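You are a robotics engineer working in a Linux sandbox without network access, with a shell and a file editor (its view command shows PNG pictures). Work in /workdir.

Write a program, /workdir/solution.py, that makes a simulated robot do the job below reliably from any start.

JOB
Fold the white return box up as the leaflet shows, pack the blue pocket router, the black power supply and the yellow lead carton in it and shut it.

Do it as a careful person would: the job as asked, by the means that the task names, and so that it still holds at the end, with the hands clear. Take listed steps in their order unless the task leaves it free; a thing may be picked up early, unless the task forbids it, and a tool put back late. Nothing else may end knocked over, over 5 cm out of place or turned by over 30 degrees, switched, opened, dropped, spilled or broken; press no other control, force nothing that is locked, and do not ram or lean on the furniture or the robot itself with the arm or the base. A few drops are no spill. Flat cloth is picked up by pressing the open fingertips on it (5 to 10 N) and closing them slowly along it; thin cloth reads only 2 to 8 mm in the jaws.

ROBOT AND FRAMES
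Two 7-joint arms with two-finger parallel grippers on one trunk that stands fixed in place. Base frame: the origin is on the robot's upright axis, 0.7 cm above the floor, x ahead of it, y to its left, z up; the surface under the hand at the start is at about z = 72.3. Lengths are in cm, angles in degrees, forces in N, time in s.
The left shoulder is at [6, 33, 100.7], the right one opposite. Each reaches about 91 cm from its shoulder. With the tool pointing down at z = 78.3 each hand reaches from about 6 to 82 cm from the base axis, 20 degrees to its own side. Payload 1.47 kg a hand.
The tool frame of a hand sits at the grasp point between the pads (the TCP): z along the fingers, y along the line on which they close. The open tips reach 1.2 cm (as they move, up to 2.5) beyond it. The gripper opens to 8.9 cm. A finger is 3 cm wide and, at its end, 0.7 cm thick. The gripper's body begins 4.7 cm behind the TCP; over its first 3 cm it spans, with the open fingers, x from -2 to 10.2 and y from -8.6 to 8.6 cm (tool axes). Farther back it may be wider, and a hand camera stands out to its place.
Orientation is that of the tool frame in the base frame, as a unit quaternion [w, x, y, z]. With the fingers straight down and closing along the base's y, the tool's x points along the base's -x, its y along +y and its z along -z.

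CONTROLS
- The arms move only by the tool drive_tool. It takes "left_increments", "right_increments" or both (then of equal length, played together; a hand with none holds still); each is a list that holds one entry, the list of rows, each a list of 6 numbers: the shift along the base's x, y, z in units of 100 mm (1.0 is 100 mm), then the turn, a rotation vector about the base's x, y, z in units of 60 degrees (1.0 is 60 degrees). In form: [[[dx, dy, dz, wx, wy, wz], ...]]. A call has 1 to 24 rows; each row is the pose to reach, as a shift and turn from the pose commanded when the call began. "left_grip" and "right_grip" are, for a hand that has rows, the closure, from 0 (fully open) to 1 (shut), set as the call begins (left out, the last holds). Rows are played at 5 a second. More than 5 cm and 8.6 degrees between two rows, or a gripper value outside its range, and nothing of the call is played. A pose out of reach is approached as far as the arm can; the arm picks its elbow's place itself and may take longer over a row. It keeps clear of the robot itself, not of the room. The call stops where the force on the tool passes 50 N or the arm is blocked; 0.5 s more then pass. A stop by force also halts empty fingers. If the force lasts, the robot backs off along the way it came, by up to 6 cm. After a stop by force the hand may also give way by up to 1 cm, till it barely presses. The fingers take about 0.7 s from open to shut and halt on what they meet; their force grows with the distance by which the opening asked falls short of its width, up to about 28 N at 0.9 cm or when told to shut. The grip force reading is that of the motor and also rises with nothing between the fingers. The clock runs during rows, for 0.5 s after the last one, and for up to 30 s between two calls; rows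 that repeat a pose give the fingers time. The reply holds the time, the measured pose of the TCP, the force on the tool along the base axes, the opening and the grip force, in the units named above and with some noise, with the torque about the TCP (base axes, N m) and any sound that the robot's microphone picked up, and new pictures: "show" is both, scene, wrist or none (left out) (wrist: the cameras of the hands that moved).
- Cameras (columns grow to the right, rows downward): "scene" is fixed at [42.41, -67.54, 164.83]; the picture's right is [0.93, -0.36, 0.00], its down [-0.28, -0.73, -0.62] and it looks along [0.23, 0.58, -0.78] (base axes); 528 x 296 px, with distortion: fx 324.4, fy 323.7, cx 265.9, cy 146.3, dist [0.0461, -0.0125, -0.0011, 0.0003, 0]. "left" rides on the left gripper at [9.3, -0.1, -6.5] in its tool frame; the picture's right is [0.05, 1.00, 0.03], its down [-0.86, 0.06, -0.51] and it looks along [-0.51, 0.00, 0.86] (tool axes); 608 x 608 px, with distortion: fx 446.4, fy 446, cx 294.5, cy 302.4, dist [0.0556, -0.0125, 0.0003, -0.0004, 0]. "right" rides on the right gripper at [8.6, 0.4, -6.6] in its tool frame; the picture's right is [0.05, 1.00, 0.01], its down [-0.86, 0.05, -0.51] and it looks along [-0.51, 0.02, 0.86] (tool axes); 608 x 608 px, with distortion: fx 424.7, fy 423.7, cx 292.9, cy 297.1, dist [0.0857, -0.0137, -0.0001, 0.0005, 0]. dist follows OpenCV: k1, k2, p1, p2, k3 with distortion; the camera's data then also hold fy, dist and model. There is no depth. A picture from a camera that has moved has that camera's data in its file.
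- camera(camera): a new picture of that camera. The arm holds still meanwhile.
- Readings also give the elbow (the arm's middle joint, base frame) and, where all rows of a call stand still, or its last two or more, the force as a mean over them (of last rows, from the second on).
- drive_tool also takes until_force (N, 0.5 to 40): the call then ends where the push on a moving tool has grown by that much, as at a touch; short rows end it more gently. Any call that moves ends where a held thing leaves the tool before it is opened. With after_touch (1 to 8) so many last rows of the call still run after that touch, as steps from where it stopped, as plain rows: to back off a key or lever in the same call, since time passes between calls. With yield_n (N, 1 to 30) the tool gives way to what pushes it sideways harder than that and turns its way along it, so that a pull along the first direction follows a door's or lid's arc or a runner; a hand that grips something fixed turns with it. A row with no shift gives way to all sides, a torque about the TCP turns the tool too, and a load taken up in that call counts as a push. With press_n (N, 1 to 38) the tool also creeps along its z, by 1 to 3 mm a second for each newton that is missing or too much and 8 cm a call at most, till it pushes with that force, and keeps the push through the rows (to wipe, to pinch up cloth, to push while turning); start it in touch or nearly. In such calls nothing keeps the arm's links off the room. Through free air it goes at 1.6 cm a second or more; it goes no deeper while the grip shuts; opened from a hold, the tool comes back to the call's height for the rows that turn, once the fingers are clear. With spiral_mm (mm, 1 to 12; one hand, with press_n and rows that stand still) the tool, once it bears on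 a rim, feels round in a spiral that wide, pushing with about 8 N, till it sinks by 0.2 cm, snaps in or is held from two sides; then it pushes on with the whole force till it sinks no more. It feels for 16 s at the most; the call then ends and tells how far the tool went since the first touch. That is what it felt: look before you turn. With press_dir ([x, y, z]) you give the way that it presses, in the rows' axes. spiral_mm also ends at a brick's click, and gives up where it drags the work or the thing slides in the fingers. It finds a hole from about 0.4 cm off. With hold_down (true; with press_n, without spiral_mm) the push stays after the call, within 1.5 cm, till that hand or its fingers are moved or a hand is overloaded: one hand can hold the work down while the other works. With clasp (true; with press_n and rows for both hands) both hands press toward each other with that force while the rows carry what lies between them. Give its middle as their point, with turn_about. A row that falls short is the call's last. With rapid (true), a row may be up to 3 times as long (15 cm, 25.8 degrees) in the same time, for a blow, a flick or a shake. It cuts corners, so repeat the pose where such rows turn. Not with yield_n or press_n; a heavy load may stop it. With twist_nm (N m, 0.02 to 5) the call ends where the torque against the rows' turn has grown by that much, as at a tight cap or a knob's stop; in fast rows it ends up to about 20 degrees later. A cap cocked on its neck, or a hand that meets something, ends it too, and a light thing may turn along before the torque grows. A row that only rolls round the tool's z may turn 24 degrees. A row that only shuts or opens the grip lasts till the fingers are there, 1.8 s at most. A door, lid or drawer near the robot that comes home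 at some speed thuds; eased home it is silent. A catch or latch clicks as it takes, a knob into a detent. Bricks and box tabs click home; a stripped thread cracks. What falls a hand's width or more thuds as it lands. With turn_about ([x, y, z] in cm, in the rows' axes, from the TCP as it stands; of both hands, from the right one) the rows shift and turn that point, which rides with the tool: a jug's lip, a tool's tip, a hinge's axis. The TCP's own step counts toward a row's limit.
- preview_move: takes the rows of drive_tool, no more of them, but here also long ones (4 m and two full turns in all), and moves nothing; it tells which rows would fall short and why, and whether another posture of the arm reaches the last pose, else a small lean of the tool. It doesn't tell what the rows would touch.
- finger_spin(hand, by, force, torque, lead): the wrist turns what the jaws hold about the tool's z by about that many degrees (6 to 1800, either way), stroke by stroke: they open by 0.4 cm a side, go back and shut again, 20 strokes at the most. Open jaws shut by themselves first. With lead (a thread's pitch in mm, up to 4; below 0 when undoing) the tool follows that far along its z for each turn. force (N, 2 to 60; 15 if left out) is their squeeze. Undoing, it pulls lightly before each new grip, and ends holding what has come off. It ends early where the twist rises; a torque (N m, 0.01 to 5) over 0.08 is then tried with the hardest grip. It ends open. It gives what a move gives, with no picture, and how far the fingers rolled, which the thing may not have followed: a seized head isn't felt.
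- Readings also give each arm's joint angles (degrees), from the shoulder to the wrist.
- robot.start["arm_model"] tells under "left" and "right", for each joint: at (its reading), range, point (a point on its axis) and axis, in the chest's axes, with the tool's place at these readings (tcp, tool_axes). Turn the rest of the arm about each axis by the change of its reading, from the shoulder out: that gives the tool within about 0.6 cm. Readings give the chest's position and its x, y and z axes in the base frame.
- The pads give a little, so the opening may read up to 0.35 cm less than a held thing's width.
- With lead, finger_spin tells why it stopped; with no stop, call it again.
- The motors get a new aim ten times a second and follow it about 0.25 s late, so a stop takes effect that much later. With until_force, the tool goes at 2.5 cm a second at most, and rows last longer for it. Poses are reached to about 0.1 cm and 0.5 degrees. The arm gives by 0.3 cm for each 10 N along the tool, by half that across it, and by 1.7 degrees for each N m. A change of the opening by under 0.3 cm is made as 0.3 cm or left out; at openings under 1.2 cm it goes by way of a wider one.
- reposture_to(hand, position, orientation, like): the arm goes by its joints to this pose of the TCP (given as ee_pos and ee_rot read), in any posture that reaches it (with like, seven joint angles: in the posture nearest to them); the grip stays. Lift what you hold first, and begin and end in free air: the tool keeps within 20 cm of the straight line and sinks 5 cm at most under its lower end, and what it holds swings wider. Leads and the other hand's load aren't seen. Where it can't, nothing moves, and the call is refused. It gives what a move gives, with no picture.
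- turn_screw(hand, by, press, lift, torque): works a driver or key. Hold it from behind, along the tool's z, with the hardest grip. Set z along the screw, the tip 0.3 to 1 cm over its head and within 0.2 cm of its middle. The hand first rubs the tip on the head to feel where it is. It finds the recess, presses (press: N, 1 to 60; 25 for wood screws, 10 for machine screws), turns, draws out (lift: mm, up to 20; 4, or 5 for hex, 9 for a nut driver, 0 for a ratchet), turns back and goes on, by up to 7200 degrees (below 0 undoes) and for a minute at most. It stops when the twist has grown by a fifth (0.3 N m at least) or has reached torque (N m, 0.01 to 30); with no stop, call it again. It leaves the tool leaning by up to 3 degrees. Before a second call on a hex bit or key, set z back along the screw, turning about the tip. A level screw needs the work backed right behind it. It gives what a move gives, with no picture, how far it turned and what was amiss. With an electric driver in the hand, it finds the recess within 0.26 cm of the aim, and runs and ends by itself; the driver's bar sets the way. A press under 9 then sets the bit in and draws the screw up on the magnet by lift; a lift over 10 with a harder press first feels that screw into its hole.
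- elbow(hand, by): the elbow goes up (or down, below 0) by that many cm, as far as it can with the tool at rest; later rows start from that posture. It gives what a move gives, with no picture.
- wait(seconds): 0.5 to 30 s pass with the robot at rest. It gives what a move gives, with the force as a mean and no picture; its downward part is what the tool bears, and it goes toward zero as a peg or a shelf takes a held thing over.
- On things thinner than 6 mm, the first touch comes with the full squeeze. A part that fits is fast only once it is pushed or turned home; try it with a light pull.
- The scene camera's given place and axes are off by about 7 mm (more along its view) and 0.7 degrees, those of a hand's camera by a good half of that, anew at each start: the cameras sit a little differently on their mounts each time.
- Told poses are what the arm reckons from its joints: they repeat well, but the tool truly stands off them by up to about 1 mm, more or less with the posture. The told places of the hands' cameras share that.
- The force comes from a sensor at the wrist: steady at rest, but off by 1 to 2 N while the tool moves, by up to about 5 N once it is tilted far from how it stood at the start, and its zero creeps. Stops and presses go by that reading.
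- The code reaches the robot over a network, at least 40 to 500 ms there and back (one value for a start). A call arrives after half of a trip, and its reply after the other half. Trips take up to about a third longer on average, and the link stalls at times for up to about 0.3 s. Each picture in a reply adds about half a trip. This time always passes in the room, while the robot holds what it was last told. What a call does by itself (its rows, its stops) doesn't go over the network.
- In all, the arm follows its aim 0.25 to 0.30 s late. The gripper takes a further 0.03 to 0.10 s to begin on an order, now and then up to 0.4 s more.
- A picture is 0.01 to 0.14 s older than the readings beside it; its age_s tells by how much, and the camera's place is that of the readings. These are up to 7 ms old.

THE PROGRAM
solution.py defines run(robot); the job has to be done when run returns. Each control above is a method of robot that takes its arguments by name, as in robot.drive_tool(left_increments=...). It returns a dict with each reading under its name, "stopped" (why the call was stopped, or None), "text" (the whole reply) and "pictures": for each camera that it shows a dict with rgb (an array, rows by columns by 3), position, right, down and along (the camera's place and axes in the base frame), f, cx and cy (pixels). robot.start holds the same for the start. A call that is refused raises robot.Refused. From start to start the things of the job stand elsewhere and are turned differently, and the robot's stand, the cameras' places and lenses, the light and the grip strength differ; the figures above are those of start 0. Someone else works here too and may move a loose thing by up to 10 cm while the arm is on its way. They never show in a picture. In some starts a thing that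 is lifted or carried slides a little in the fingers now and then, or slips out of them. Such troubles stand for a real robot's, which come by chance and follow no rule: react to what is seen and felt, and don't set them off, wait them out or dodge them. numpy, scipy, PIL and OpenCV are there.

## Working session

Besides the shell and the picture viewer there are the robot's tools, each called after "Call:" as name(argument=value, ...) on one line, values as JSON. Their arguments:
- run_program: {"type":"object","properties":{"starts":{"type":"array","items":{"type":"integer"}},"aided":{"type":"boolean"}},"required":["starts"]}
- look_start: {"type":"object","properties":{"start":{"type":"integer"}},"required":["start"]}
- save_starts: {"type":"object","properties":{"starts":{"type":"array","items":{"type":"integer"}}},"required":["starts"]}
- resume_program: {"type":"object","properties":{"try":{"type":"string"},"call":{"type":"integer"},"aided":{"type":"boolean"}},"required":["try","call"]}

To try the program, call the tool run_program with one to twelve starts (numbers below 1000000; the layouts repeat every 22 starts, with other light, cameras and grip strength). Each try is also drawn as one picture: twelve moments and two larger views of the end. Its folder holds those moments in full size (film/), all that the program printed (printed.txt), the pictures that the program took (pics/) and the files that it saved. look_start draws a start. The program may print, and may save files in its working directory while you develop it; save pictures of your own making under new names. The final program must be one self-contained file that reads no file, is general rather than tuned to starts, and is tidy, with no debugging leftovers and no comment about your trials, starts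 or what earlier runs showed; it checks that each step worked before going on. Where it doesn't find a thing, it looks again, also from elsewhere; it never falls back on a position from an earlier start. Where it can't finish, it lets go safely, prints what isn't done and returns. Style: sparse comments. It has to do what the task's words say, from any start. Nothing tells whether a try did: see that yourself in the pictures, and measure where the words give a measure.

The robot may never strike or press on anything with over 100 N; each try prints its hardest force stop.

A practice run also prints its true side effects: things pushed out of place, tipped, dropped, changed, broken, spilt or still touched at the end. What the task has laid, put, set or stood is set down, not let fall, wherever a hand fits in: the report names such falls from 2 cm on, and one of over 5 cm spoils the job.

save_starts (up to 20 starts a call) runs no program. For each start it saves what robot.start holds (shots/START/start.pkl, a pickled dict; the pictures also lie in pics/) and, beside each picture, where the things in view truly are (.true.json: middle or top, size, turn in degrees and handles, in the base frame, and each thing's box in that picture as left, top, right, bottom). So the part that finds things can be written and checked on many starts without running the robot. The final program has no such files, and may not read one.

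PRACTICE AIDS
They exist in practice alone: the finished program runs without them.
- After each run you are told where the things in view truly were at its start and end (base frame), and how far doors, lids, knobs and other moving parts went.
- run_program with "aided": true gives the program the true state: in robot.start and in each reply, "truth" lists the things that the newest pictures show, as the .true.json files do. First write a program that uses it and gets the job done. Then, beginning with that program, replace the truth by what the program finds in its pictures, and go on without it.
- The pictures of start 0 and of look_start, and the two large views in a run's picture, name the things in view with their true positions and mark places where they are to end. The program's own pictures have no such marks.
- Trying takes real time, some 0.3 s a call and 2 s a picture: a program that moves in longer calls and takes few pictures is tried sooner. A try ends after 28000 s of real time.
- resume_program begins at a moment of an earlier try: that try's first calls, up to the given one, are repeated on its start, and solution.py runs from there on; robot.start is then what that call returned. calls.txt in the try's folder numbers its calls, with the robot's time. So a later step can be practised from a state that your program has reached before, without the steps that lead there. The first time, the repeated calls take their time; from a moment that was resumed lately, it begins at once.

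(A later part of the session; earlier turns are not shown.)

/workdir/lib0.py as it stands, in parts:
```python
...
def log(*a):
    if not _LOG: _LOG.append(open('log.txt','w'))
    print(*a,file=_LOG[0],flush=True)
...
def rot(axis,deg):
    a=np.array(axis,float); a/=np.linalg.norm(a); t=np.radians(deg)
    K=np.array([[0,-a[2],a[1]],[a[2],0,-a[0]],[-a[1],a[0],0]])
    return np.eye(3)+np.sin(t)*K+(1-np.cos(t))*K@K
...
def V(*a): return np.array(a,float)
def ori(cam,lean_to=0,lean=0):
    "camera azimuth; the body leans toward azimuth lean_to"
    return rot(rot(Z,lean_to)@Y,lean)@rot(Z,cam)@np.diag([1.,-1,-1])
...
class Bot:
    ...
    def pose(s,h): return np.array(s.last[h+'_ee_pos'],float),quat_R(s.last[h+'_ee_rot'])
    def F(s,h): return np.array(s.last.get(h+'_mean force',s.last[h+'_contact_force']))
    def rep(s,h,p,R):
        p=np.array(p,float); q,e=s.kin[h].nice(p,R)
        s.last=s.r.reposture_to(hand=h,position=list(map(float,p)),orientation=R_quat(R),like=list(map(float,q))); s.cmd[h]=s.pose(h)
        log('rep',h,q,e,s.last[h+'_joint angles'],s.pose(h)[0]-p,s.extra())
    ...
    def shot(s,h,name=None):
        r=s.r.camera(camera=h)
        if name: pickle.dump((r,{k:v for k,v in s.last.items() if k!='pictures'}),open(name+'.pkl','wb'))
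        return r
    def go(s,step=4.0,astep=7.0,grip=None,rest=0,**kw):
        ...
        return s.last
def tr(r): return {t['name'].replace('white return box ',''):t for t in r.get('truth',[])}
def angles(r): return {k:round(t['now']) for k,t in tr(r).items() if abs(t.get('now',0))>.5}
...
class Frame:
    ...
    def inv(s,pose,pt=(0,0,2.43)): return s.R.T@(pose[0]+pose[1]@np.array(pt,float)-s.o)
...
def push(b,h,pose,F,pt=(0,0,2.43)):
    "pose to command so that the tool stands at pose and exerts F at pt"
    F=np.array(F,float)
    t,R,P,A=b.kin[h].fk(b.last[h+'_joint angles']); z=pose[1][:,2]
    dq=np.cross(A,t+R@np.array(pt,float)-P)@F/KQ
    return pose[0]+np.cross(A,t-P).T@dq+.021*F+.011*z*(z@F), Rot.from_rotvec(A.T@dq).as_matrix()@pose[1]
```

```bash
cd /workdir; cat $(ls -d runs/* | tail -1)/log.txt
```

```text
rep left [ 17.69   5.97  -0.03 113.63  28.97  54.79  94.78] 2.094391434500051e-06 [20.1, 5.9, -2.5, 113.7, 29.1, 54.8, 94.6] [0.   0.02 0.04] {'t': 5.7}
rep right [ 9.71 26.89  0.   79.97 -0.   73.13 96.82] 0.0003041800154936837 [10.7, 27.1, -1.4, 79.7, 0.7, 73.4, 96.5] [ 0.03 -0.    0.02] {'t': 11.5}
touch left [0.   4.98 0.3 ] [ 0.16 -0.13 -0.17] 0.0 L [ 0.16 -0.13 -0.17] [0.   4.98 0.3 ]
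28 left [-0.03  5.    0.22] [ 0.16 -0.18 27.75] 0.0 L [ 0.16 -0.18 27.75] [-0.03  5.    0.22]
 right [14.87 -1.    0.05] [1.83 0.09 2.56] 4.49 L [ 0.29 -0.22 27.9 ] [-0.03  5.    0.22]
 right [14.62 -1.03  0.07] [11.15  0.12  1.99] 4.64 L [-0.87  0.38 28.65] [-0.1   4.99  0.23]
0 right [14.61 -1.05  0.08] [ 9.46 -0.83  0.86] 4.64 L [-1.44  0.6  28.94] [-0.13  4.99  0.23]
  ! {'stopped': 'stopped in row 3 (right hand): the held thing left the tool; the commanded pose is now the measured one', 't': '31.1'}
2 right [14.56 -1.06  0.13] [10.04 -0.64 -0.41] 4.4 L [-1.73  0.76 29.12] [-0.17  5.05  0.3 ]
4 right [14.23 -0.98  0.06] [ 1.9  -1.2   1.05] 4.44 L [-1.07  0.39  2.01] [-0.17  5.    0.29]
6 right [14.17 -0.92  0.05] [ 1.98 -1.04  0.37] 4.44 L [-1.17  0.12  1.91] [-0.16  5.02  0.29]
10 right [14.18 -0.89  0.34] [ 0.09 -0.03 -0.14] 4.36 L [-0.82  0.11  1.69] [-0.15  5.02  0.29]
{'right side': 1}
15 right [14.1  -0.94  0.73] [-0.02 -0.08 -0.15] 4.36 L [-0.63  0.21  1.66] [-0.15  5.02  0.29]
20 right [13.98 -0.97  1.1 ] [-0.02 -0.01 -0.12] 4.36 L [-0.58  0.21  1.67] [-0.15  5.02  0.29]
30 right [13.66 -0.94  1.77] [-0.02 -0.03 -0.06] 4.36 L [-0.55  0.16  1.7 ] [-0.15  5.02  0.29]
{'right side': 1}
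13.5 right [13.55 -1.03  2.2 ] [-0.04 -0.1  -0.12] 4.36 L [-0.53  0.14  1.68] [-0.15  5.02  0.29]
13 right [13.03 -0.96  2.53] [-0.04 -0.06 -0.1 ] 4.36 L [-0.54  0.15  1.73] [-0.15  5.02  0.29]
12 right [12.03 -1.07  2.87] [ 0.05 -0.02 -0.15] 4.36 L [-0.49  0.09  1.69] [-0.14  5.01  0.28]
11 right [11.01 -1.    3.26] [-0.05  0.   -0.2 ] 4.36 L [-0.43  0.18  1.72] [-0.14  5.02  0.29]
10.4 right [10.41 -1.04  3.43] [ 0.12 -0.07 -0.15] 4.36 L [-0.35  0.18  1.74] [-0.14  5.02  0.29]
10 right [10.04 -1.03  3.44] [ 0.17 -0.02 -0.23] 4.36 L [-0.38  0.12  1.71] [-0.14  5.02  0.29]
9.5 right [ 9.55 -1.03  3.44] [ 0.15 -0.08 -0.2 ] 4.36 L [-0.36  0.11  1.72] [-0.14  5.02  0.29]
9 right [ 9.02 -1.05  3.44] [ 0.08 -0.01 -0.21] 4.36 L [-0.34  0.11  1.71] [-0.14  5.02  0.29]
8.5 right [ 8.51 -1.06  3.43] [ 0.08 -0.   -0.3 ] 4.36 L [-0.33  0.11  1.72] [-0.14  5.02  0.29]
{'right side': 1}
9 right [ 9.05 -1.02  3.44] [ 0.29 -0.07 -0.14] 4.36 L [-0.3   0.11  1.67] [-0.14  5.02  0.29]
9.5 right [ 9.55 -1.01  3.43] [ 0.21 -0.04 -0.2 ] 4.36 L [-0.29  0.12  1.7 ] [-0.14  5.02  0.29]
10 right [10.03 -1.    3.44] [ 0.32 -0.02 -0.32] 4.36 L [-0.31  0.1   1.69] [-0.14  5.02  0.29]
10.5 right [10.51 -1.07  3.45] [ 0.24 -0.04 -0.19] 4.36 L [-0.29  0.13  1.67] [-0.14  5.02  0.29]
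11 right [11.04 -1.04  3.48] [ 0.22 -0.06 -0.18] 4.36 L [-0.3   0.12  1.66] [-0.14  5.01  0.28]
11.5 right [11.57 -1.02  3.47] [ 0.3  -0.11 -0.19] 4.36 L [-0.3   0.07  1.68] [-0.14  5.02  0.29]
12 right [12.   -0.98  3.42] [ 0.33  0.05 -0.09] 4.36 L [-0.25  0.08  1.68] [-0.14  5.01  0.28]
13 right [12.99 -1.03  3.44] [ 0.34 -0.02 -0.16] 4.36 L [-0.31  0.17  1.72] [-0.15  5.02  0.29]
14 right [14.   -1.01  3.4 ] [ 0.37 -0.06 -0.2 ] 4.36 L [-0.28  0.16  1.67] [-0.15  5.02  0.29]
{'right side': 1}
{'right side': 1}
```

```bash
cd /workdir
cat lib0.py > solution.py; cat >> solution.py <<'E'
def run(robot):
    b=Bot(robot); B=Frame([55.1,-11.3,72.8],2.9)
    RL=ori(90,90,25); RR=ori(-90)
    b.rep('left',*B([0,20,22],RL))
    b.rep('right',*B([10,-12,22],RR))
    pl=(1.5,0,2.43)
    b.go(left=B([0,5,1.5],RL,pl),right=b.cmd['right'],grip=1)
    def st(h,pt,tag=''): log(tag,B.inv(b.pose(h),pt),B.R.T@b.F(h),'L',B.R.T@b.F('left'),B.inv(b.pose('left'),pl))
    b.go(left=B([0,5,.3],RL,pl),step=.4,rest=2)
    b.go(left=push(b,'left',B([0,5,.27],RL,pl),[0,0,-30],pl),step=.4,rest=2)
    for s,RR,pr in [(1,rot(Y,3)@ori(0),(-1.5,0,2.43)),(-1,rot(Y,-15)@ori(-90),(0,-.47,2.43))]:
        b.go(right=[B([s*15.6,-1,9],RR,pr),B([s*15.6,-1,1],RR,pr)],rest=2)
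        z0=0 if s==1 else .1
        def P(u,z,fu,fz): return push(b,'right',B([s*u,-1,z+z0],RR,pr),B.R@V(s*fu,0,fz),pr)
        b.go(right=[P(15.4,0,0,-1),P(14.85,0,0,-1),P(14.85,0,-8,-.5)],step=.3,rest=2); st('right',pr)
        for aa in [(0,2,4,6,10),(15,20),(25,30)]:
            path=[]
            for a in aa:
                t=np.radians(a); r=4.65; N=8-a*.1
                path.append(P(10.15+r*np.cos(t),r*np.sin(t),-N*np.cos(t),-N*np.sin(t)+1))
            b.go(right=path,rest=2); st('right',pr,a)
        sh=b.shot('right'); log(angles(sh),tr(sh)['white return box']['centre'])
        if abs(b.F('right')).max()>1:
          for u,z in [(13.5,2.3),(13,2.6),(12,3),(11,3.3),(10.4,3.5),(10,3.5),(9.5,3.5),(9,3.5),(8.5,3.5)]:
            b.go(right=B([s*u,-1,z],RR,pr),rest=2); st('right',pr,u)
          log(angles(b.shot('right')))
          for u in [9,9.5,10,10.5,11,11.5,12,13]:
            b.go(right=B([s*u,-1,3.5],RR,pr),rest=2); st('right',pr,u)
        b.go(right=B([s*14,-1,10],RR,pr)); log(angles(b.shot('right')))
        robot.wait(seconds=20); log(angles(b.shot('right')))
E
```

```text
(no output)
```

Call:
run_program(starts=[7], aided=true)

```text
start 7: the program ran to its end; ended at 94 s after 25 calls; force stops 0; side effects: return box is still touched; picture: runs/011_start7/film.png
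truly, at the start (base frame, cm): white return box middle [55.1, -11.3, 72.9], turned 3.0 degrees; blue pocket router middle [51.0, -36.8, 73.8], turned 72.0 degrees; white return box inside top [55.1, -11.1, 73.1], turned 3.0 degrees; black power supply middle [58.2, 32.3, 73.9], turned -36.0 degrees; yellow lead carton middle [66.0, -35.7, 73.9], turned 14.0 degrees; white return box left lid wing middle [42.6, 8.9, 72.9], turned to 0.0 degrees (shut 90.0, open 0.0); white return box lid middle [54.1, 9.2, 72.9], turned to 0.0 degrees (shut 90.0, open 0.0); white return box left back ear middle [42.1, -1.5, 72.9], turned to 0.0 degrees (shut 90.0, open 0.0); white return box back wall middle [54.6, -0.8, 72.9], turned to -0.0 degrees (shut 90.0, open 0.0); white return box lid flap middle [53.6, 18.7, 72.9], turned to 0.0 degrees (shut 90.0, open 0.0); white return box left side middle [42.6, -12.0, 72.9], turned to 0.0 degrees (shut 90.0, open 0.0); white return box right lid wing middle [65.6, 10.1, 72.9], turned to 0.0 degrees (shut 90.0, open 0.0); white return box right back ear middle [67.1, -0.2, 72.9], turned to 0.0 degrees (shut 90.0, open 0.0); white return box left front ear middle [43.2, -22.7, 72.9], turned to -0.0 degrees (shut 90.0, open 0.0); white return box inner wall middle [55.9, -27.1, 72.9], turned to 0.0 degrees (shut 90.0, open 0.0); white return box wall top middle [55.8, -24.5, 72.9], turned to -0.0 degrees (shut 90.0, open 0.0)
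truly, at the end (base frame, cm): white return box middle [55.1, -11.3, 72.9], turned 3.0 degrees; blue pocket router middle [51.0, -36.8, 73.8], turned 72.0 degrees; white return box inside top [55.1, -11.2, 73.1], turned 3.0 degrees; black power supply middle [58.2, 32.3, 73.9], turned -36.0 degrees; yellow lead carton middle [66.0, -35.7, 73.9], turned 14.0 degrees; white return box back wall middle [54.6, -0.8, 72.9], turned to 0.0 degrees (shut 90.0, open 0.0); white return box left side middle [42.6, -11.9, 73.0], turned to 0.1 degrees (shut 90.0, open 0.0); white return box right side middle [67.6, -10.7, 73.1], turned to 2.4 degrees (shut 90.0, open 0.0); white return box left back ear middle [42.1, -1.5, 73.0], turned to 0.0 degrees (shut 90.0, open 0.0); white return box right back ear middle [67.1, -0.3, 73.1], turned to 0.0 degrees (shut 90.0, open 0.0); white return box front wall middle [55.6, -21.8, 72.9], turned to -0.0 degrees (shut 90.0, open 0.0); white return box left front ear middle [43.2, -22.7, 73.0], turned to -0.0 degrees (shut 90.0, open 0.0); white return box lid middle [54.1, 9.2, 72.9], turned to -0.0 degrees (shut 90.0, open 0.0); white return box wall top middle [55.8, -24.5, 72.9], turned to -0.0 degrees (shut 90.0, open 0.0); white return box left lid wing middle [42.6, 8.9, 72.9], turned to 0.0 degrees (shut 90.0, open 0.0); white return box right front ear middle [68.1, -21.5, 73.1], turned to 0.0 degrees (shut 90.0, open 0.0)
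truly, parts that move: white return box left lid wing turns from 90 (shut) to 0 (open) degrees: 0 at the start, 0 to 0 on the way, 0 at the end; white return box lid turns from 90 (shut) to 0 (open) degrees: 0 at the start, 0 to 0 on the way, -0 at the end; white return box left back ear turns from 90 (shut) to 0 (open) degrees: 0 at the start, 0 to 0 on the way, 0 at the end; white return box back wall turns from 90 (shut) to 0 (open) degrees: -0 at the start, -0 to -0 on the way, 0 at the end; white return box lid flap turns from 90 (shut) to 0 (open) degrees: 0 at the start, 0 to 0 on the way, 0 at the end; white return box left side turns from 90 (shut) to 0 (open) degrees: 0 at the start, 0 to 7.9 on the way, 0.1 at the end; white return box right lid wing turns from 90 (shut) to 0 (open) degrees: 0 at the start, 0 to 0 on the way, 0 at the end; white return box right back ear turns from 90 (shut) to 0 (open) degrees: 0 at the start, 0 to 0 on the way, 0 at the end
```

```bash
cd /workdir; cat $(ls -d runs/* | tail -1)/log.txt
```

```text
rep left [ 17.69   5.97  -0.03 113.63  28.97  54.79  94.78] 2.094391434500051e-06 [20.1, 5.9, -2.5, 113.8, 29.4, 54.5, 94.5] [ 0.06  0.05 -0.03] {'t': 5.6}
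rep right [ 9.71 26.89  0.   79.97 -0.   73.13 96.82] 0.0003041800154936837 [10.4, 27.0, -1.0, 79.7, 0.6, 73.4, 96.4] [ 0.02 -0.04  0.05] {'t': 11.5}
 [14.88 -0.96  0.12] [9.1  0.17 2.39] L [-0.28  0.21 30.57] [-0.13  4.94  0.22]
10 [14.75 -1.01  0.68] [10.57  0.61 -1.23] L [-0.83  0.49 30.96] [-0.17  4.94  0.22]
20 [14.6  -1.02  1.34] [10.42  0.67 -2.08] L [-1.2   0.59 31.16] [-0.18  4.95  0.21]
30 [13.87 -0.87  2.04] [-0.24 -0.01 -0.1 ] L [-1.15  0.54 30.99] [-0.2   4.94  0.21]
{'right side': 2} [55.0, -11.3, 72.9]
{'right side': 2}
{'right side': 2}
 [-14.88  -1.    -0.07] [-8.54 -0.46  1.24] L [-1.54  0.57 31.03] [-0.17  4.94  0.21]
10 [-14.83  -1.03   0.57] [-7.85 -0.62 -1.95] L [-1.06  0.34 30.83] [-0.13  4.93  0.24]
20 [-14.18  -0.98   1.77] [-0.88 -0.05 -0.75] L [-0.93  0.3  30.84] [-0.11  4.93  0.24]
30 [-13.92  -0.98   2.45] [ 0.49 -0.01 -0.4 ] L [-0.93  0.3  30.88] [-0.11  4.93  0.24]
{'right side': 2} [55.1, -11.3, 72.9]
{'right side': 2}
{'right side': 2}
```

```bash
cd /workdir; cat lib0.py > solution.py; cat >> solution.py <<'E'
def run(robot):
    b=Bot(robot); B=Frame([55.1,-11.3,72.8],2.9)
    RL=ori(90,90,25); RR=ori(-90)
    b.rep('left',*B([0,20,22],RL))
    b.rep('right',*B([10,-12,22],RR))
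    pl=(1.5,0,2.43)
    b.go(left=B([0,5,1.5],RL,pl),right=b.cmd['right'],grip=1)
    def st(h,pt,tag=''): log(tag,B.inv(b.pose(h),pt),B.R.T@b.F(h),'L',B.R.T@b.F('left'),B.inv(b.pose('left'),pl))
    b.go(left=B([0,5,.3],RL,pl),step=.4,rest=2)
    b.go(left=push(b,'left',B([0,5,.27],RL,pl),[0,0,-34],pl),step=.4,rest=2)
    s=1
    for k,RR,pr in [(0,rot(Y,1)@ori(-90),(0,.47,2.43)),(1,rot(Y,1)@ori(-90),(0,.47,2.43))]:
        log(B.R.T@B([0,0,0],RR,pr)[1]@pr)
        b.go(right=[B([s*15.6,-1,6],RR,pr),B([s*15.6,-1,1],RR,pr)],rest=2)
        def P(u,z,fu,fz): return push(b,'right',B([s*u,-1,z],RR,pr),B.R@V(s*fu,0,fz),pr)
        N=[12,6][k]
        b.go(right=[P(15.4,0,0,-1),P(14.85,0,0,-1),P(14.85,0,-N,-.5)],step=.3,rest=2); st('right',pr)
        for aa in [(0,2,4,6,10),(15,20),(25,30)]:
            path=[]
            for a in aa:
                t=np.radians(a); r=4.7; T=min(6,.33*a)
                path.append(P(10.15+r*np.cos(t),r*np.sin(t),-N*np.cos(t)-T*np.sin(t),-N*np.sin(t)+T*np.cos(t)))
            b.go(right=path,rest=2); st('right',pr,a)
        sh=b.shot('right'); log(angles(sh),tr(sh)['white return box']['centre'])
        if k:
          for u,z in [(13,2.4),(12,2.8),(11,3),(10,3),(9.5,3),(9,3),(8.5,3)]:
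            b.go(right=B([s*u,-1,z],RR,pr),rest=2); st('right',pr,u)
          log(angles(b.shot('right')))
          for u in [9,9.5,10,10.5,11,11.5,12,13]:
            b.go(right=B([s*u,-1,3],RR,pr),rest=2); st('right',pr,u)
        b.go(right=B([s*15.6,-1,2.5],RR,pr)); log(angles(b.shot('right')))
        robot.wait(seconds=20); log(angles(b.shot('right')))
    for u,z in [(11,3),(10,3),(9,3),(8,3),(7.5,2.7),(7.2,2.2)]:
        b.go(right=B([s*u,-1,z],RR,pr),rest=2); st('right',pr,u)
    log(angles(b.shot('right')))
    b.go(right=B([10,-1,6],RR,pr),step=1); log(angles(b.shot('right')))
    for i in range(3):
        robot.wait(seconds=30); log(angles(b.shot('right')))
E
```

```text
(no output)
```

Call:
run_program(starts=[7], aided=true)

```text
start 7: the program ran to its end; ended at 218 s after 56 calls; force stops 0; side effects: return box is still touched; picture: runs/012_start7/film.png
truly, at the start (base frame, cm): white return box middle [55.1, -11.3, 72.9], turned 3.0 degrees; blue pocket router middle [51.0, -36.8, 73.8], turned 72.0 degrees; white return box inside top [55.1, -11.1, 73.1], turned 3.0 degrees; black power supply middle [58.2, 32.3, 73.9], turned -36.0 degrees; yellow lead carton middle [66.0, -35.7, 73.9], turned 14.0 degrees; white return box left lid wing middle [42.6, 8.9, 72.9], turned to 0.0 degrees (shut 90.0, open 0.0); white return box lid middle [54.1, 9.2, 72.9], turned to 0.0 degrees (shut 90.0, open 0.0); white return box left back ear middle [42.1, -1.5, 72.9], turned to 0.0 degrees (shut 90.0, open 0.0); white return box back wall middle [54.6, -0.8, 72.9], turned to -0.0 degrees (shut 90.0, open 0.0); white return box lid flap middle [53.6, 18.7, 72.9], turned to 0.0 degrees (shut 90.0, open 0.0); white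 return box left side middle [42.6, -12.0, 72.9], turned to 0.0 degrees (shut 90.0, open 0.0); white return box right lid wing middle [65.6, 10.1, 72.9], turned to 0.0 degrees (shut 90.0, open 0.0); white return box right back ear middle [67.1, -0.2, 72.9], turned to 0.0 degrees (shut 90.0, open 0.0); white return box left front ear middle [43.2, -22.7, 72.9], turned to -0.0 degrees (shut 90.0, open 0.0); white return box inner wall middle [55.9, -27.1, 72.9], turned to 0.0 degrees (shut 90.0, open 0.0); white return box wall top middle [55.8, -24.5, 72.9], turned to -0.0 degrees (shut 90.0, open 0.0)
truly, at the end (base frame, cm): white return box middle [55.0, -11.4, 72.9], turned 2.0 degrees; blue pocket router middle [51.0, -36.8, 73.8], turned 72.0 degrees; white return box inside top [55.0, -11.2, 73.1], turned 2.0 degrees; black power supply middle [58.2, 32.3, 73.9], turned -36.0 degrees; yellow lead carton middle [66.0, -35.7, 73.9], turned 14.0 degrees; white return box right side middle [65.7, -10.9, 75.3], turned to 77.3 degrees (shut 90.0, open 0.0); white return box back wall middle [54.6, -0.8, 72.9], turned to 0.0 degrees (shut 90.0, open 0.0); white return box right front ear middle [66.2, -21.6, 75.2], turned to -0.9 degrees (shut 90.0, open 0.0); white return box right back ear middle [65.3, -0.4, 75.2], turned to -0.9 degrees (shut 90.0, open 0.0); white return box left side middle [42.5, -11.9, 73.0], turned to 0.0 degrees (shut 90.0, open 0.0); white return box left back ear middle [42.1, -1.4, 73.0], turned to 0.0 degrees (shut 90.0, open 0.0); white return box front wall middle [55.4, -21.9, 72.9], turned to -0.0 degrees (shut 90.0, open 0.0); white return box lid middle [54.1, 9.2, 72.9], turned to -0.0 degrees (shut 90.0, open 0.0); white return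 box wall top middle [55.6, -24.6, 72.9], turned to -0.0 degrees (shut 90.0, open 0.0); white return box left front ear middle [43.0, -22.6, 73.0], turned to -0.0 degrees (shut 90.0, open 0.0); white return box left lid wing middle [42.6, 9.0, 72.9], turned to 0.0 degrees (shut 90.0, open 0.0)
truly, parts that move: white return box left lid wing turns from 90 (shut) to 0 (open) degrees: 0 at the start, 0 to 0 on the way, 0 at the end; white return box lid turns from 90 (shut) to 0 (open) degrees: 0 at the start, 0 to 0 on the way, -0 at the end; white return box left back ear turns from 90 (shut) to 0 (open) degrees: 0 at the start, 0 to 0 on the way, 0 at the end; white return box back wall turns from 90 (shut) to 0 (open) degrees: -0 at the start, -0 to -0 on the way, 0 at the end; white return box lid flap turns from 90 (shut) to 0 (open) degrees: 0 at the start, 0 to 0 on the way, 0 at the end; white return box left side turns from 90 (shut) to 0 (open) degrees: 0 at the start, 0 to 0 on the way, 0 at the end; white return box right lid wing turns from 90 (shut) to 0 (open) degrees: 0 at the start, 0 to 0 on the way, 0 at the end; white return box right back ear turns from 90 (shut) to 0 (open) degrees: 0 at the start, -4 to 0 on the way, -0.9 at the end
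```

```bash
cd /workdir; cat $(ls -d runs/* | tail -1)/log.txt
```

```text
rep left [ 17.69   5.97  -0.03 113.63  28.97  54.79  94.78] 2.094391434500051e-06 [20.1, 5.9, -2.5, 113.8, 29.4, 54.5, 94.5] [ 0.06  0.05 -0.03] {'t': 5.6}
rep right [ 9.71 26.89  0.   79.97 -0.   73.13 96.82] 0.0003041800154936837 [10.4, 27.0, -1.0, 79.7, 0.6, 73.4, 96.4] [ 0.02 -0.04  0.05] {'t': 11.5}
[-0.51 -0.   -2.42]
 [14.88 -1.04  0.03] [14.16 -0.54  0.85] L [-1.79  1.11 35.1 ] [-0.14  4.94  0.22]
10 [14.76 -1.08  0.82] [13.65 -0.7  -0.76] L [-2.5   1.46 35.6 ] [-0.2   4.94  0.23]
20 [14.5  -1.07  1.62] [12.7  -1.08 -0.22] L [-2.86  1.58 35.69] [-0.23  4.95  0.23]
30 [14.13 -1.09  2.31] [12.67 -0.98  1.73] L [-3.16  1.67 35.83] [-0.26  4.94  0.23]
{'right side': 30} [55.0, -11.3, 72.9]
{'right side': 11}
{'right side': 11}
[-0.51 -0.   -2.42]
 [14.93 -0.98  0.12] [9.59 0.2  1.99] L [-2.78  1.33 35.46] [-0.22  4.94  0.23]
10 [14.71 -1.01  0.9 ] [ 6.92 -1.21  0.19] L [-2.92  1.43 35.56] [-0.23  4.93  0.23]
20 [14.41 -0.98  1.6 ] [ 5.96 -1.25 -0.96] L [-2.95  1.42 35.56] [-0.23  4.93  0.23]
30 [14.   -0.99  2.26] [ 6.64 -0.98 -1.27] L [-2.97  1.41 35.55] [-0.23  4.93  0.23]
{'right side': 36} [55.0, -11.3, 72.9]
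13 [13.5  -0.99  2.86] [ 9.7  -0.03  2.86] L [-2.98  1.31 35.59] [-0.23  4.93  0.23]
12 [12.53 -0.98  3.6 ] [9.5  0.17 6.88] L [-2.88  1.26 35.42] [-0.24  4.93  0.23]
11 [11.62 -0.96  4.03] [ 8.02 -0.48 10.25] L [-2.85  1.16 35.33] [-0.24  4.93  0.23]
10 [10.59 -0.95  4.22] [ 5.69 -0.85 13.57] L [-2.63  1.07 35.14] [-0.24  4.93  0.23]
9.5 [10.06 -0.97  4.23] [ 4.03 -0.86 14.7 ] L [-2.56  1.02 35.05] [-0.24  4.93  0.23]
9 [ 9.49 -0.97  4.18] [ 2.32 -1.09 14.53] L [-2.52  0.98 35.01] [-0.24  4.93  0.23]
8.5 [ 8.7  -0.97  3.72] [ 0.03 -1.02 10.37] L [-2.63  1.03 35.06] [-0.24  4.93  0.23]
{'right side': 114}
9 [ 9.17 -0.98  3.87] [-1.3  -1.74 12.62] L [-2.47  0.98 34.92] [-0.24  4.93  0.23]
9.5 [ 9.76 -0.94  4.02] [-0.09 -1.13 13.46] L [-2.42  0.97 34.91] [-0.24  4.93  0.23]
10 [10.37 -0.97  4.04] [ 1.3  -1.53 13.27] L [-2.49  1.02 34.95] [-0.24  4.93  0.23]
10.5 [10.88 -0.97  4.04] [ 1.75 -1.64 13.18] L [-2.52  1.01 34.98] [-0.24  4.93  0.23]
11 [11.39 -0.98  4.01] [ 2.9  -1.56 11.79] L [-2.59  1.07 35.04] [-0.24  4.93  0.23]
11.5 [11.89 -0.98  3.9 ] [ 3.64 -0.88 10.85] L [-2.64  1.09 35.09] [-0.24  4.93  0.23]
12 [12.32 -0.98  3.76] [ 4.05 -1.13  9.1 ] L [-2.69  1.11 35.11] [-0.24  4.93  0.23]
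13 [13.15 -0.98  3.35] [ 3.36 -1.02  4.92] L [-2.79  1.17 35.25] [-0.24  4.93  0.23]
{'right side': 47}
{'right side': 47}
11 [10.92 -0.94  3.  ] [ 2.05 -0.18 -0.08] L [-2.51  0.98 35.07] [-0.21  4.92  0.23]
10 [10.06 -0.94  2.98] [ 3.64 -0.5  -1.14] L [-2.59  0.98 35.18] [-0.21  4.92  0.23]
9 [ 9.09 -0.95  3.09] [ 3.64 -0.46 -0.52] L [-2.57  0.94 35.1 ] [-0.21  4.92  0.23]
8 [ 8.09 -0.9   3.05] [ 3.46 -0.17  0.26] L [-1.86  0.02 34.56] [-0.21  4.92  0.22]
7.5 [ 7.61 -0.9   2.86] [3.97 0.15 0.71] L [-1.73 -0.06 34.49] [-0.21  4.92  0.22]
7.2 [ 7.49 -0.89  2.73] [ 3.47 -0.59  5.49] L [-1.56 -0.13 34.35] [-0.22  4.92  0.23]
{'right side': 137, 'right front ear': -4, 'right back ear': -4}
{'right side': 77, 'right front ear': -1, 'right back ear': -1}
{'right side': 77, 'right front ear': -1, 'right back ear': -1}
{'right side': 77, 'right front ear': -1, 'right back ear': -1}
{'right side': 77, 'right front ear': -1, 'right back ear': -1}
```

```bash
cd /workdir
cat >> lib0.py <<'E'
def true_frame(r):
    T=tr(r); bx=T['white return box']; c=np.array(bx['centre']); yaw=bx['yaw']
    for n,sg in (('lid flap',1),('lid',1),('inner wall',-1)):
        if n in T and abs(T[n]['pivot'][2]-c[2])<.2:
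            d=sg*(np.array(T[n]['pivot'])-c); yaw=np.degrees(np.arctan2(d[1],d[0]))-90; break
    return Frame([c[0],c[1],(c[2]-.15+bx['foot_top_z'][0])/2],yaw)
E
cat lib0.py > solution.py; cat >> solution.py <<'E'
def run(robot):
    b=Bot(robot); B=true_frame(robot.start)
    RL=ori(90,90,25); RR=rot(Y,1)@ori(-90)
    b.rep('left',*B([-4,28,22],RL))
    b.rep('right',*B([5,0,22],RR))
    pl=(1.5,0,2.43); pr=(0,-.47,2.43); s=-1;  RR=rot(Y,s)@ori(-90)
    b.go(left=B([2,25,1.5],RL,pl),right=b.cmd['right'],grip=1)
    def st(h,pt,tag=''): log(tag,B.inv(b.pose(h),pt),B.R.T@b.F(h))
    b.go(left=B([2,25,.3],RL,pl),step=.4,rest=2)
    b.go(left=push(b,'left',B([2,25,.27],RL,pl),[0,0,-34],pl),step=.4,rest=2)
    v0=20.5; H=9.7; L=3.85
    b.go(right=[B([s*14.3,v0,6],RR,pr),B([s*14.3,v0,1],RR,pr)],rest=2)
    def P(u,z,fu,fz): return push(b,'right',B([s*u,v0,z],RR,pr),B.R@V(s*fu,0,fz),pr)
    def A(a,r,N=0,T=0):
        t=np.radians(a); return P(H+r*np.cos(t)+.15*np.sin(t),.15+r*np.sin(t)-.15*np.cos(t),-N*np.cos(t)-T*np.sin(t),-N*np.sin(t)+T*np.cos(t))
    b.go(right=[P(H+L+.5,0,0,-1),P(H+L,0,0,-1),P(H+L,0,-12,-.5)],step=.3,rest=2); st('right',pr)
    b.go(right=[A(a,L,12,min(6,.33*a)) for a in (0,2,4,6,10,15,20,25,30)],rest=2); st('right',pr)
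    b.go(right=[A(a,L-(a-30)*.01,12-(a-30)*.3,4) for a in (40,50,60)],rest=2); st('right',pr)
    cur=60; name='left lid wing'
    for top,T,w in [(90,3,0),(120,3,0),(150,3,0),(150,3,0),(150,3,20),(165,3,0),(176,4,0),(178,20,0)]:
        b.go(right=[A(a,L-.55,0,T if a==top else 3) for a in [*range(cur,top,10),top]],rest=2); F=B.R.T@b.F('right')
        if w: robot.wait(seconds=w)
        a1=tr(b.shot('right')).get(name,{}).get('now')
        cur=int(.6*(top-12)-12)
        b.go(right=[A(a,L-.55) for a in [*range(top,cur,-10),cur]],rest=2)
        log('pushed',top,T,w,F,a1,'rest',tr(b.shot('right')).get(name,{}).get('now'),B.R.T@b.F('right'))
E
```

```text
(no output)
```

Call:
run_program(starts=[7,9,14], aided=true)

```text
start 7: the program ran to its end; ended at 110 s after 42 calls; force stops 0; side effects: return box lid is still touched; picture: runs/013_start7/film.png
truly, at the start (base frame, cm): white return box middle [55.1, -11.3, 72.9], turned 3.0 degrees; blue pocket router middle [51.0, -36.8, 73.8], turned 72.0 degrees; white return box inside top [55.1, -11.1, 73.1], turned 3.0 degrees; black power supply middle [58.2, 32.3, 73.9], turned -36.0 degrees; yellow lead carton middle [66.0, -35.7, 73.9], turned 14.0 degrees; white return box left lid wing middle [42.6, 8.9, 72.9], turned to 0.0 degrees (shut 90.0, open 0.0); white return box lid middle [54.1, 9.2, 72.9], turned to 0.0 degrees (shut 90.0, open 0.0); white return box left back ear middle [42.1, -1.5, 72.9], turned to 0.0 degrees (shut 90.0, open 0.0); white return box back wall middle [54.6, -0.8, 72.9], turned to -0.0 degrees (shut 90.0, open 0.0); white return box lid flap middle [53.6, 18.7, 72.9], turned to 0.0 degrees (shut 90.0, open 0.0); white return box left side middle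 [42.6, -12.0, 72.9], turned to 0.0 degrees (shut 90.0, open 0.0); white return box right lid wing middle [65.6, 10.1, 72.9], turned to 0.0 degrees (shut 90.0, open 0.0); white return box right back ear middle [67.1, -0.2, 72.9], turned to 0.0 degrees (shut 90.0, open 0.0); white return box left front ear middle [43.2, -22.7, 72.9], turned to -0.0 degrees (shut 90.0, open 0.0); white return box inner wall middle [55.9, -27.1, 72.9], turned to 0.0 degrees (shut 90.0, open 0.0); white return box wall top middle [55.8, -24.5, 72.9], turned to -0.0 degrees (shut 90.0, open 0.0)
truly, at the end (base frame, cm): white return box middle [55.2, -11.3, 73.0], turned 3.0 degrees; blue pocket router middle [51.0, -36.8, 73.8], turned 72.0 degrees; white return box inside top [55.1, -11.1, 73.1], turned 3.0 degrees; black power supply middle [58.2, 32.3, 73.9], turned -36.0 degrees; yellow lead carton middle [66.0, -35.7, 73.9], turned 14.0 degrees; white return box left lid wing middle [44.8, 9.0, 74.7], turned to 102.0 degrees (shut 90.0, open 0.0); white return box lid middle [54.1, 9.2, 72.9], turned to 0.0 degrees (shut 90.0, open 0.0); white return box lid flap middle [53.6, 18.7, 72.9], turned to 0.1 degrees (shut 90.0, open 0.0); white return box right lid wing middle [65.6, 10.1, 72.9], turned to 0.1 degrees (shut 90.0, open 0.0); white return box left back ear middle [42.1, -1.5, 73.0], turned to 0.0 degrees (shut 90.0, open 0.0); white return box back wall middle [54.6, -0.8, 73.0], turned to -0.1 degrees (shut 90.0, open 0.0); white return box right back ear middle [67.1, -0.2, 73.0], turned to -0.0 degrees (shut 90.0, open 0.0); white return box left side middle [42.7, -12.0, 73.0], turned to 0.0 degrees (shut 90.0, open 0.0); white return box right side middle [67.7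, -10.7, 73.0], turned to 0.0 degrees (shut 90.0, open 0.0); white return box left front ear middle [43.2, -22.7, 73.0], turned to 0.0 degrees (shut 90.0, open 0.0); white return box front wall middle [55.7, -21.8, 73.0], turned to 0.0 degrees (shut 90.0, open 0.0)
truly, parts that move: white return box left lid wing turns from 90 (shut) to 0 (open) degrees: 0 at the start, 0 to 172 on the way, 102 at the end; white return box lid turns from 90 (shut) to 0 (open) degrees: 0 at the start, 0 to 0 on the way, 0 at the end; white return box left back ear turns from 90 (shut) to 0 (open) degrees: 0 at the start, 0 to 0 on the way, 0 at the end; white return box back wall turns from 90 (shut) to 0 (open) degrees: -0 at the start, -0.1 to -0 on the way, -0.1 at the end; white return box lid flap turns from 90 (shut) to 0 (open) degrees: 0 at the start, 0 to 0.1 on the way, 0.1 at the end; white return box left side turns from 90 (shut) to 0 (open) degrees: 0 at the start, 0 to 0 on the way, 0 at the end; white return box right lid wing turns from 90 (shut) to 0 (open) degrees: 0 at the start, 0 to 0.1 on the way, 0.1 at the end; white return box right back ear turns from 90 (shut) to 0 (open) degrees: 0 at the start, 0 to 0 on the way, -0 at the end

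start 9: the program ran to its end; ended at 94 s after 42 calls; force stops 0; side effects: return box lid is still touched; picture: runs/013_start9/film.png
truly, at the start (base frame, cm): white return box middle [54.3, -19.3, 73.4], turned 3.0 degrees; blue pocket router middle [72.1, -45.5, 74.4], turned 119.0 degrees; white return box inside top [54.3, -19.1, 73.5], turned 3.0 degrees; black power supply middle [55.4, 20.3, 74.4], turned 118.0 degrees; yellow lead carton middle [74.2, -36.2, 74.3], turned 85.0 degrees; white return box left front ear middle [42.5, -30.7, 73.4], turned to -0.0 degrees (shut 90.0, open 0.0); white return box inner wall middle [55.3, -35.1, 73.4], turned to 0.0 degrees (shut 90.0, open 0.0); white return box left lid wing middle [41.6, 0.8, 73.4], turned to 0.0 degrees (shut 90.0, open 0.0); white return box wall top middle [55.1, -32.5, 73.4], turned to -0.0 degrees (shut 90.0, open 0.0); white return box lid middle [53.1, 1.2, 73.4], turned to 0.0 degrees (shut 90.0, open 0.0); white return box front wall middle [55.0, -29.8, 73.4], turned to -0.0 degrees (shut 90.0, open 0.0); white return box left back ear middle [41.2, -9.6, 73.4], turned to 0.0 degrees (shut 90.0, open 0.0); white return box back wall middle [53.7, -8.8, 73.4], turned to -0.0 degrees (shut 90.0, open 0.0); white return box lid flap middle [52.6, 10.7, 73.4], turned to 0.0 degrees (shut 90.0, open 0.0); white return box left side middle [41.8, -20.0, 73.4], turned to 0.0 degrees (shut 90.0, open 0.0); white return box right lid wing middle [64.6, 2.2, 73.4], turned to 0.0 degrees (shut 90.0, open 0.0)
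truly, at the end (base frame, cm): white return box middle [54.4, -19.3, 73.4], turned 3.0 degrees; white return box inside top [54.3, -19.1, 73.5], turned 3.0 degrees; black power supply middle [55.4, 20.3, 74.4], turned 118.0 degrees; yellow lead carton middle [74.2, -36.2, 74.3], turned 85.0 degrees; white return box left lid wing middle [43.8, 1.0, 75.2], turned to 100.6 degrees (shut 90.0, open 0.0); white return box lid middle [53.2, 1.2, 73.4], turned to 0.0 degrees (shut 90.0, open 0.0); white return box lid flap middle [52.6, 10.7, 73.4], turned to 0.1 degrees (shut 90.0, open 0.0); white return box right lid wing middle [64.6, 2.2, 73.4], turned to 0.1 degrees (shut 90.0, open 0.0); white return box left back ear middle [41.3, -9.6, 73.4], turned to 0.0 degrees (shut 90.0, open 0.0); white return box back wall middle [53.7, -8.8, 73.4], turned to -0.0 degrees (shut 90.0, open 0.0); white return box right back ear middle [66.2, -8.1, 73.4], turned to -0.0 degrees (shut 90.0, open 0.0); white return box left side middle [41.9, -20.0, 73.4], turned to 0.0 degrees (shut 90.0, open 0.0); white return box right side middle [66.9, -18.5, 73.4], turned to 0.0 degrees (shut 90.0, open 0.0); white return box front wall middle [55.0, -29.8, 73.4], turned to 0.0 degrees (shut 90.0, open 0.0); white return box wall top middle [55.1, -32.5, 73.4], turned to 0.0 degrees (shut 90.0, open 0.0); white return box right front ear middle [67.5, -29.3, 73.4], turned to 0.0 degrees (shut 90.0, open 0.0)
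truly, parts that move: white return box left front ear turns from 90 (shut) to 0 (open) degrees: -0 at the start, -0 to -0 on the way, 0 at the end; white return box inner wall turns from 90 (shut) to 0 (open) degrees: 0 at the start, 0 to 0 on the way, 0 at the end; white return box left lid wing turns from 90 (shut) to 0 (open) degrees: 0 at the start, 0 to 172 on the way, 100.6 at the end; white return box wall top turns from 90 (shut) to 0 (open) degrees: -0 at the start, -0 to -0 on the way, 0 at the end; white return box lid turns from 90 (shut) to 0 (open) degrees: 0 at the start, 0 to 0 on the way, 0 at the end; white return box front wall turns from 90 (shut) to 0 (open) degrees: -0 at the start, -0 to -0 on the way, 0 at the end; white return box left back ear turns from 90 (shut) to 0 (open) degrees: 0 at the start, 0 to 0 on the way, 0 at the end; white return box back wall turns from 90 (shut) to 0 (open) degrees: -0 at the start, -0.1 to -0 on the way, -0 at the end

start 14: the program ran to its end; ended at 97 s after 42 calls; force stops 0; side effects: return box lid is still touched; picture: runs/013_start14/film.png
truly, at the start (base frame, cm): white return box middle [56.1, -15.3, 73.7], turned 1.0 degrees; blue pocket router middle [57.5, -40.9, 74.7], turned -146.0 degrees; white return box inside top [56.1, -15.1, 73.8], turned 1.0 degrees; black power supply middle [66.4, 29.4, 74.7], turned -154.0 degrees; yellow lead carton middle [46.5, -48.5, 74.7], turned -57.0 degrees; white return box left front ear middle [43.8, -26.2, 73.7], turned to -0.0 degrees (shut 90.0, open 0.0); white return box left lid wing middle [44.2, 5.4, 73.7], turned to 0.0 degrees (shut 90.0, open 0.0); white return box inner wall middle [56.4, -31.1, 73.7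], turned to 0.0 degrees (shut 90.0, open 0.0); white return box wall top middle [56.3, -28.5, 73.7], turned to -0.0 degrees (shut 90.0, open 0.0); white return box front wall middle [56.3, -25.8, 73.7], turned to -0.0 degrees (shut 90.0, open 0.0); white return box left side middle [43.6, -15.5, 73.7], turned to 0.0 degrees (shut 90.0, open 0.0); white return box left back ear middle [43.4, -5.0, 73.7], turned to 0.0 degrees (shut 90.0, open 0.0); white return box lid middle [55.7, 5.3, 73.7], turned to 0.0 degrees (shut 90.0, open 0.0); white return box back wall middle [55.9, -4.7, 73.7], turned to -0.0 degrees (shut 90.0, open 0.0); white return box lid flap middle [55.5, 14.8, 73.7], turned to 0.0 degrees (shut 90.0, open 0.0); white return box right front ear middle [68.8, -25.8, 73.7], turned to -0.0 degrees (shut 90.0, open 0.0)
truly, at the end (base frame, cm): white return box middle [56.1, -15.3, 73.7], turned 1.0 degrees; white return box inside top [56.1, -15.1, 73.8], turned 1.0 degrees; black power supply middle [66.4, 29.4, 74.7], turned -154.0 degrees; yellow lead carton middle [46.5, -48.5, 74.7], turned -57.0 degrees; white return box left lid wing middle [44.5, 5.4, 74.7], turned to 34.3 degrees (shut 90.0, open 0.0); white return box lid middle [55.7, 5.3, 73.7], turned to 0.0 degrees (shut 90.0, open 0.0); white return box lid flap middle [55.6, 14.8, 73.7], turned to 0.1 degrees (shut 90.0, open 0.0); white return box right lid wing middle [67.2, 5.8, 73.7], turned to 0.1 degrees (shut 90.0, open 0.0); white return box left back ear middle [43.4, -5.0, 73.7], turned to 0.0 degrees (shut 90.0, open 0.0); white return box back wall middle [55.9, -4.7, 73.7], turned to -0.0 degrees (shut 90.0, open 0.0); white return box right back ear middle [68.4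, -4.6, 73.7], turned to -0.0 degrees (shut 90.0, open 0.0); white return box left side middle [43.6, -15.5, 73.7], turned to 0.0 degrees (shut 90.0, open 0.0); white return box right side middle [68.6, -15.0, 73.7], turned to 0.0 degrees (shut 90.0, open 0.0); white return box left front ear middle [43.8, -26.2, 73.7], turned to 0.0 degrees (shut 90.0, open 0.0); white return box front wall middle [56.3, -25.8, 73.7], turned to 0.0 degrees (shut 90.0, open 0.0); white return box wall top middle [56.4, -28.5, 73.7], turned to 0.0 degrees (shut 90.0, open 0.0)
truly, parts that move: white return box left front ear turns from 90 (shut) to 0 (open) degrees: -0 at the start, -0 to -0 on the way, 0 at the end; white return box left lid wing turns from 90 (shut) to 0 (open) degrees: 0 at the start, 0 to 90.2 on the way, 34.3 at the end; white return box inner wall turns from 90 (shut) to 0 (open) degrees: 0 at the start, 0 to 0 on the way, 0 at the end; white return box wall top turns from 90 (shut) to 0 (open) degrees: -0 at the start, -0 to -0 on the way, 0 at the end; white return box front wall turns from 90 (shut) to 0 (open) degrees: -0 at the start, -0 to -0 on the way, 0 at the end; white return box left side turns from 90 (shut) to 0 (open) degrees: 0 at the start, 0 to 0 on the way, 0 at the end; white return box left back ear turns from 90 (shut) to 0 (open) degrees: 0 at the start, 0 to 0 on the way, 0 at the end; white return box lid turns from 90 (shut) to 0 (open) degrees: 0 at the start, 0 to 0 on the way, 0 at the end
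```

```bash
cd /workdir; for d in $(ls -d runs/* | tail -3); do cat $d/log.txt; done
```

```text
rep left [ 13.59  -0.12  -0.03 119.25  28.94  57.72  89.55] 2.52540272368725e-06 [16.4, 0.0, -3.0, 119.2, 29.1, 57.8, 89.4] [ 0.01  0.01 -0.03] {'t': 5.3}
rep right [ 17.76  21.83  -0.01  86.14   0.3   72.99 106.65] 7.380842994385865e-05 [19.2, 21.9, -1.8, 86.0, 0.8, 73.1, 106.2] [-0.   -0.03 -0.03] {'t': 11.0}
 [-13.66  20.52   0.01] [-13.61  -0.64   0.5 ]
 [-12.99  20.52   2.1 ] [-12.93  -1.05   2.34]
 [-11.67  20.57   3.41] [-7.96 -1.97  4.69]
pushed 90 3 0 [-3.62 -1.    6.83] 90.2 rest 25.4 [0.74 0.09 1.16]
pushed 120 3 0 [-0.16  0.3   0.19] 34.3 rest 34.3 [0.07 0.18 0.16]
pushed 150 3 0 [-0.25  0.19  0.27] 34.3 rest 34.3 [ 0.01 -0.04  0.03]
pushed 150 3 0 [0.06 0.22 0.13] 34.3 rest 34.3 [0.06 0.1  0.15]
pushed 150 3 20 [0.   0.21 0.25] 34.3 rest 34.3 [-0.16  0.17  0.16]
pushed 165 3 0 [0.06 0.16 0.24] 34.3 rest 34.3 [0.16 0.13 0.27]
pushed 176 4 0 [0.36 0.04 0.78] 34.3 rest 34.3 [ 0.17 -0.09  0.14]
pushed 178 20 0 [-3.66 -1.55 18.52] 34.3 rest 34.3 [0.2  0.03 0.39]
rep left [  9.43  -5.07  -0.03 125.72  29.36  57.37  86.6 ] 3.1989546495382356e-06 [8.8, -4.9, 0.5, 125.6, 29.5, 57.5, 86.4] [ 0.06  0.03 -0.04] {'t': 5.5}
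rep right [ 21.94  23.02  -0.01  85.58   0.34  72.34 108.99] 9.913620717530108e-05 [23.3, 22.9, -1.6, 85.7, 0.9, 72.2, 108.8] [-0.03 -0.    0.06] {'t': 11.6}
 [-13.57  20.55   0.02] [-11.81   0.63   1.19]
 [-12.99  20.54   1.97] [-11.97   0.49   1.06]
 [-11.77  20.55   3.3 ] [-9.14 -1.65  5.62]
pushed 90 3 0 [-3.54 -0.26  0.77] 91.7 rest 41.8 [-5.03 -1.54  5.24]
pushed 120 3 0 [-3.53  1.32  1.27] 120.3 rest 59.7 [-1.61 -1.3   3.34]
pushed 150 3 0 [-2.46  0.13  2.39] 150.2 rest 78.8 [ 0.09 -0.34  0.74]
pushed 150 3 0 [-1.53  0.81  2.44] 150.2 rest 83.3 [ 0.13 -0.56  0.66]
pushed 150 3 20 [-1.19  1.49  2.52] 150.5 rest 89.8 [ 0.26  0.01 -0.37]
pushed 165 3 0 [-1.06  1.11  2.7 ] 165.9 rest 95.6 [ 0.43 -0.15 -0.28]
pushed 176 4 0 [-2.33 -1.    8.35] 172.0 rest 100.0 [ 0.36 -0.11 -0.28]
pushed 178 20 0 [-4.9  -3.99 27.5 ] 172.0 rest 102.0 [ 0.44 -0.03 -0.4 ]
rep left [ 20.34  -3.67  -0.03 124.43  29.22  52.49  96.9 ] 2.9864065514766564e-06 [18.5, -3.7, 1.6, 124.4, 29.6, 52.7, 96.4] [-0.02  0.03  0.02] {'t': 5.4}
rep right [ 14.6   16.15  -0.01  94.65   0.21  70.18 101.27] 0.0011081333297740374 [15.0, 16.3, -0.3, 94.5, 0.4, 70.2, 101.3] [ 0.05  0.08 -0.03] {'t': 7.7}
 [-13.63  20.39   0.01] [-11.7   -0.92   0.23]
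 [-13.05  20.39   2.04] [-11.02  -1.05   1.11]
 [-11.77  20.4    3.35] [-7.65 -1.42  4.25]
pushed 90 3 0 [-3.73 -2.    7.24] 89.4 rest 30.8 [-8.41 -2.38  6.85]
pushed 120 3 0 [-1.88  0.39  2.97] 118.2 rest 60.3 [-0.44  0.28  1.73]
pushed 150 3 0 [-1.76  0.18  2.64] 147.7 rest 77.8 [0.08 0.02 0.06]
pushed 150 3 0 [-1.38  0.57  2.99] 148.8 rest 82.3 [ 0.25 -0.13  0.01]
pushed 150 3 20 [-1.11  0.26  2.94] 149.4 rest 89.4 [ 0.22 -0.25  0.27]
pushed 165 3 0 [-0.17  1.26  3.24] 163.3 rest 93.5 [0.29 0.1  0.01]
pushed 176 4 0 [-1.39 -0.63  6.98] 172.0 rest 98.1 [ 0.41  0.09 -0.01]
pushed 178 20 0 [-3.38 -2.48 25.18] 172.0 rest 100.6 [ 0.32 -0.11 -0.06]
```

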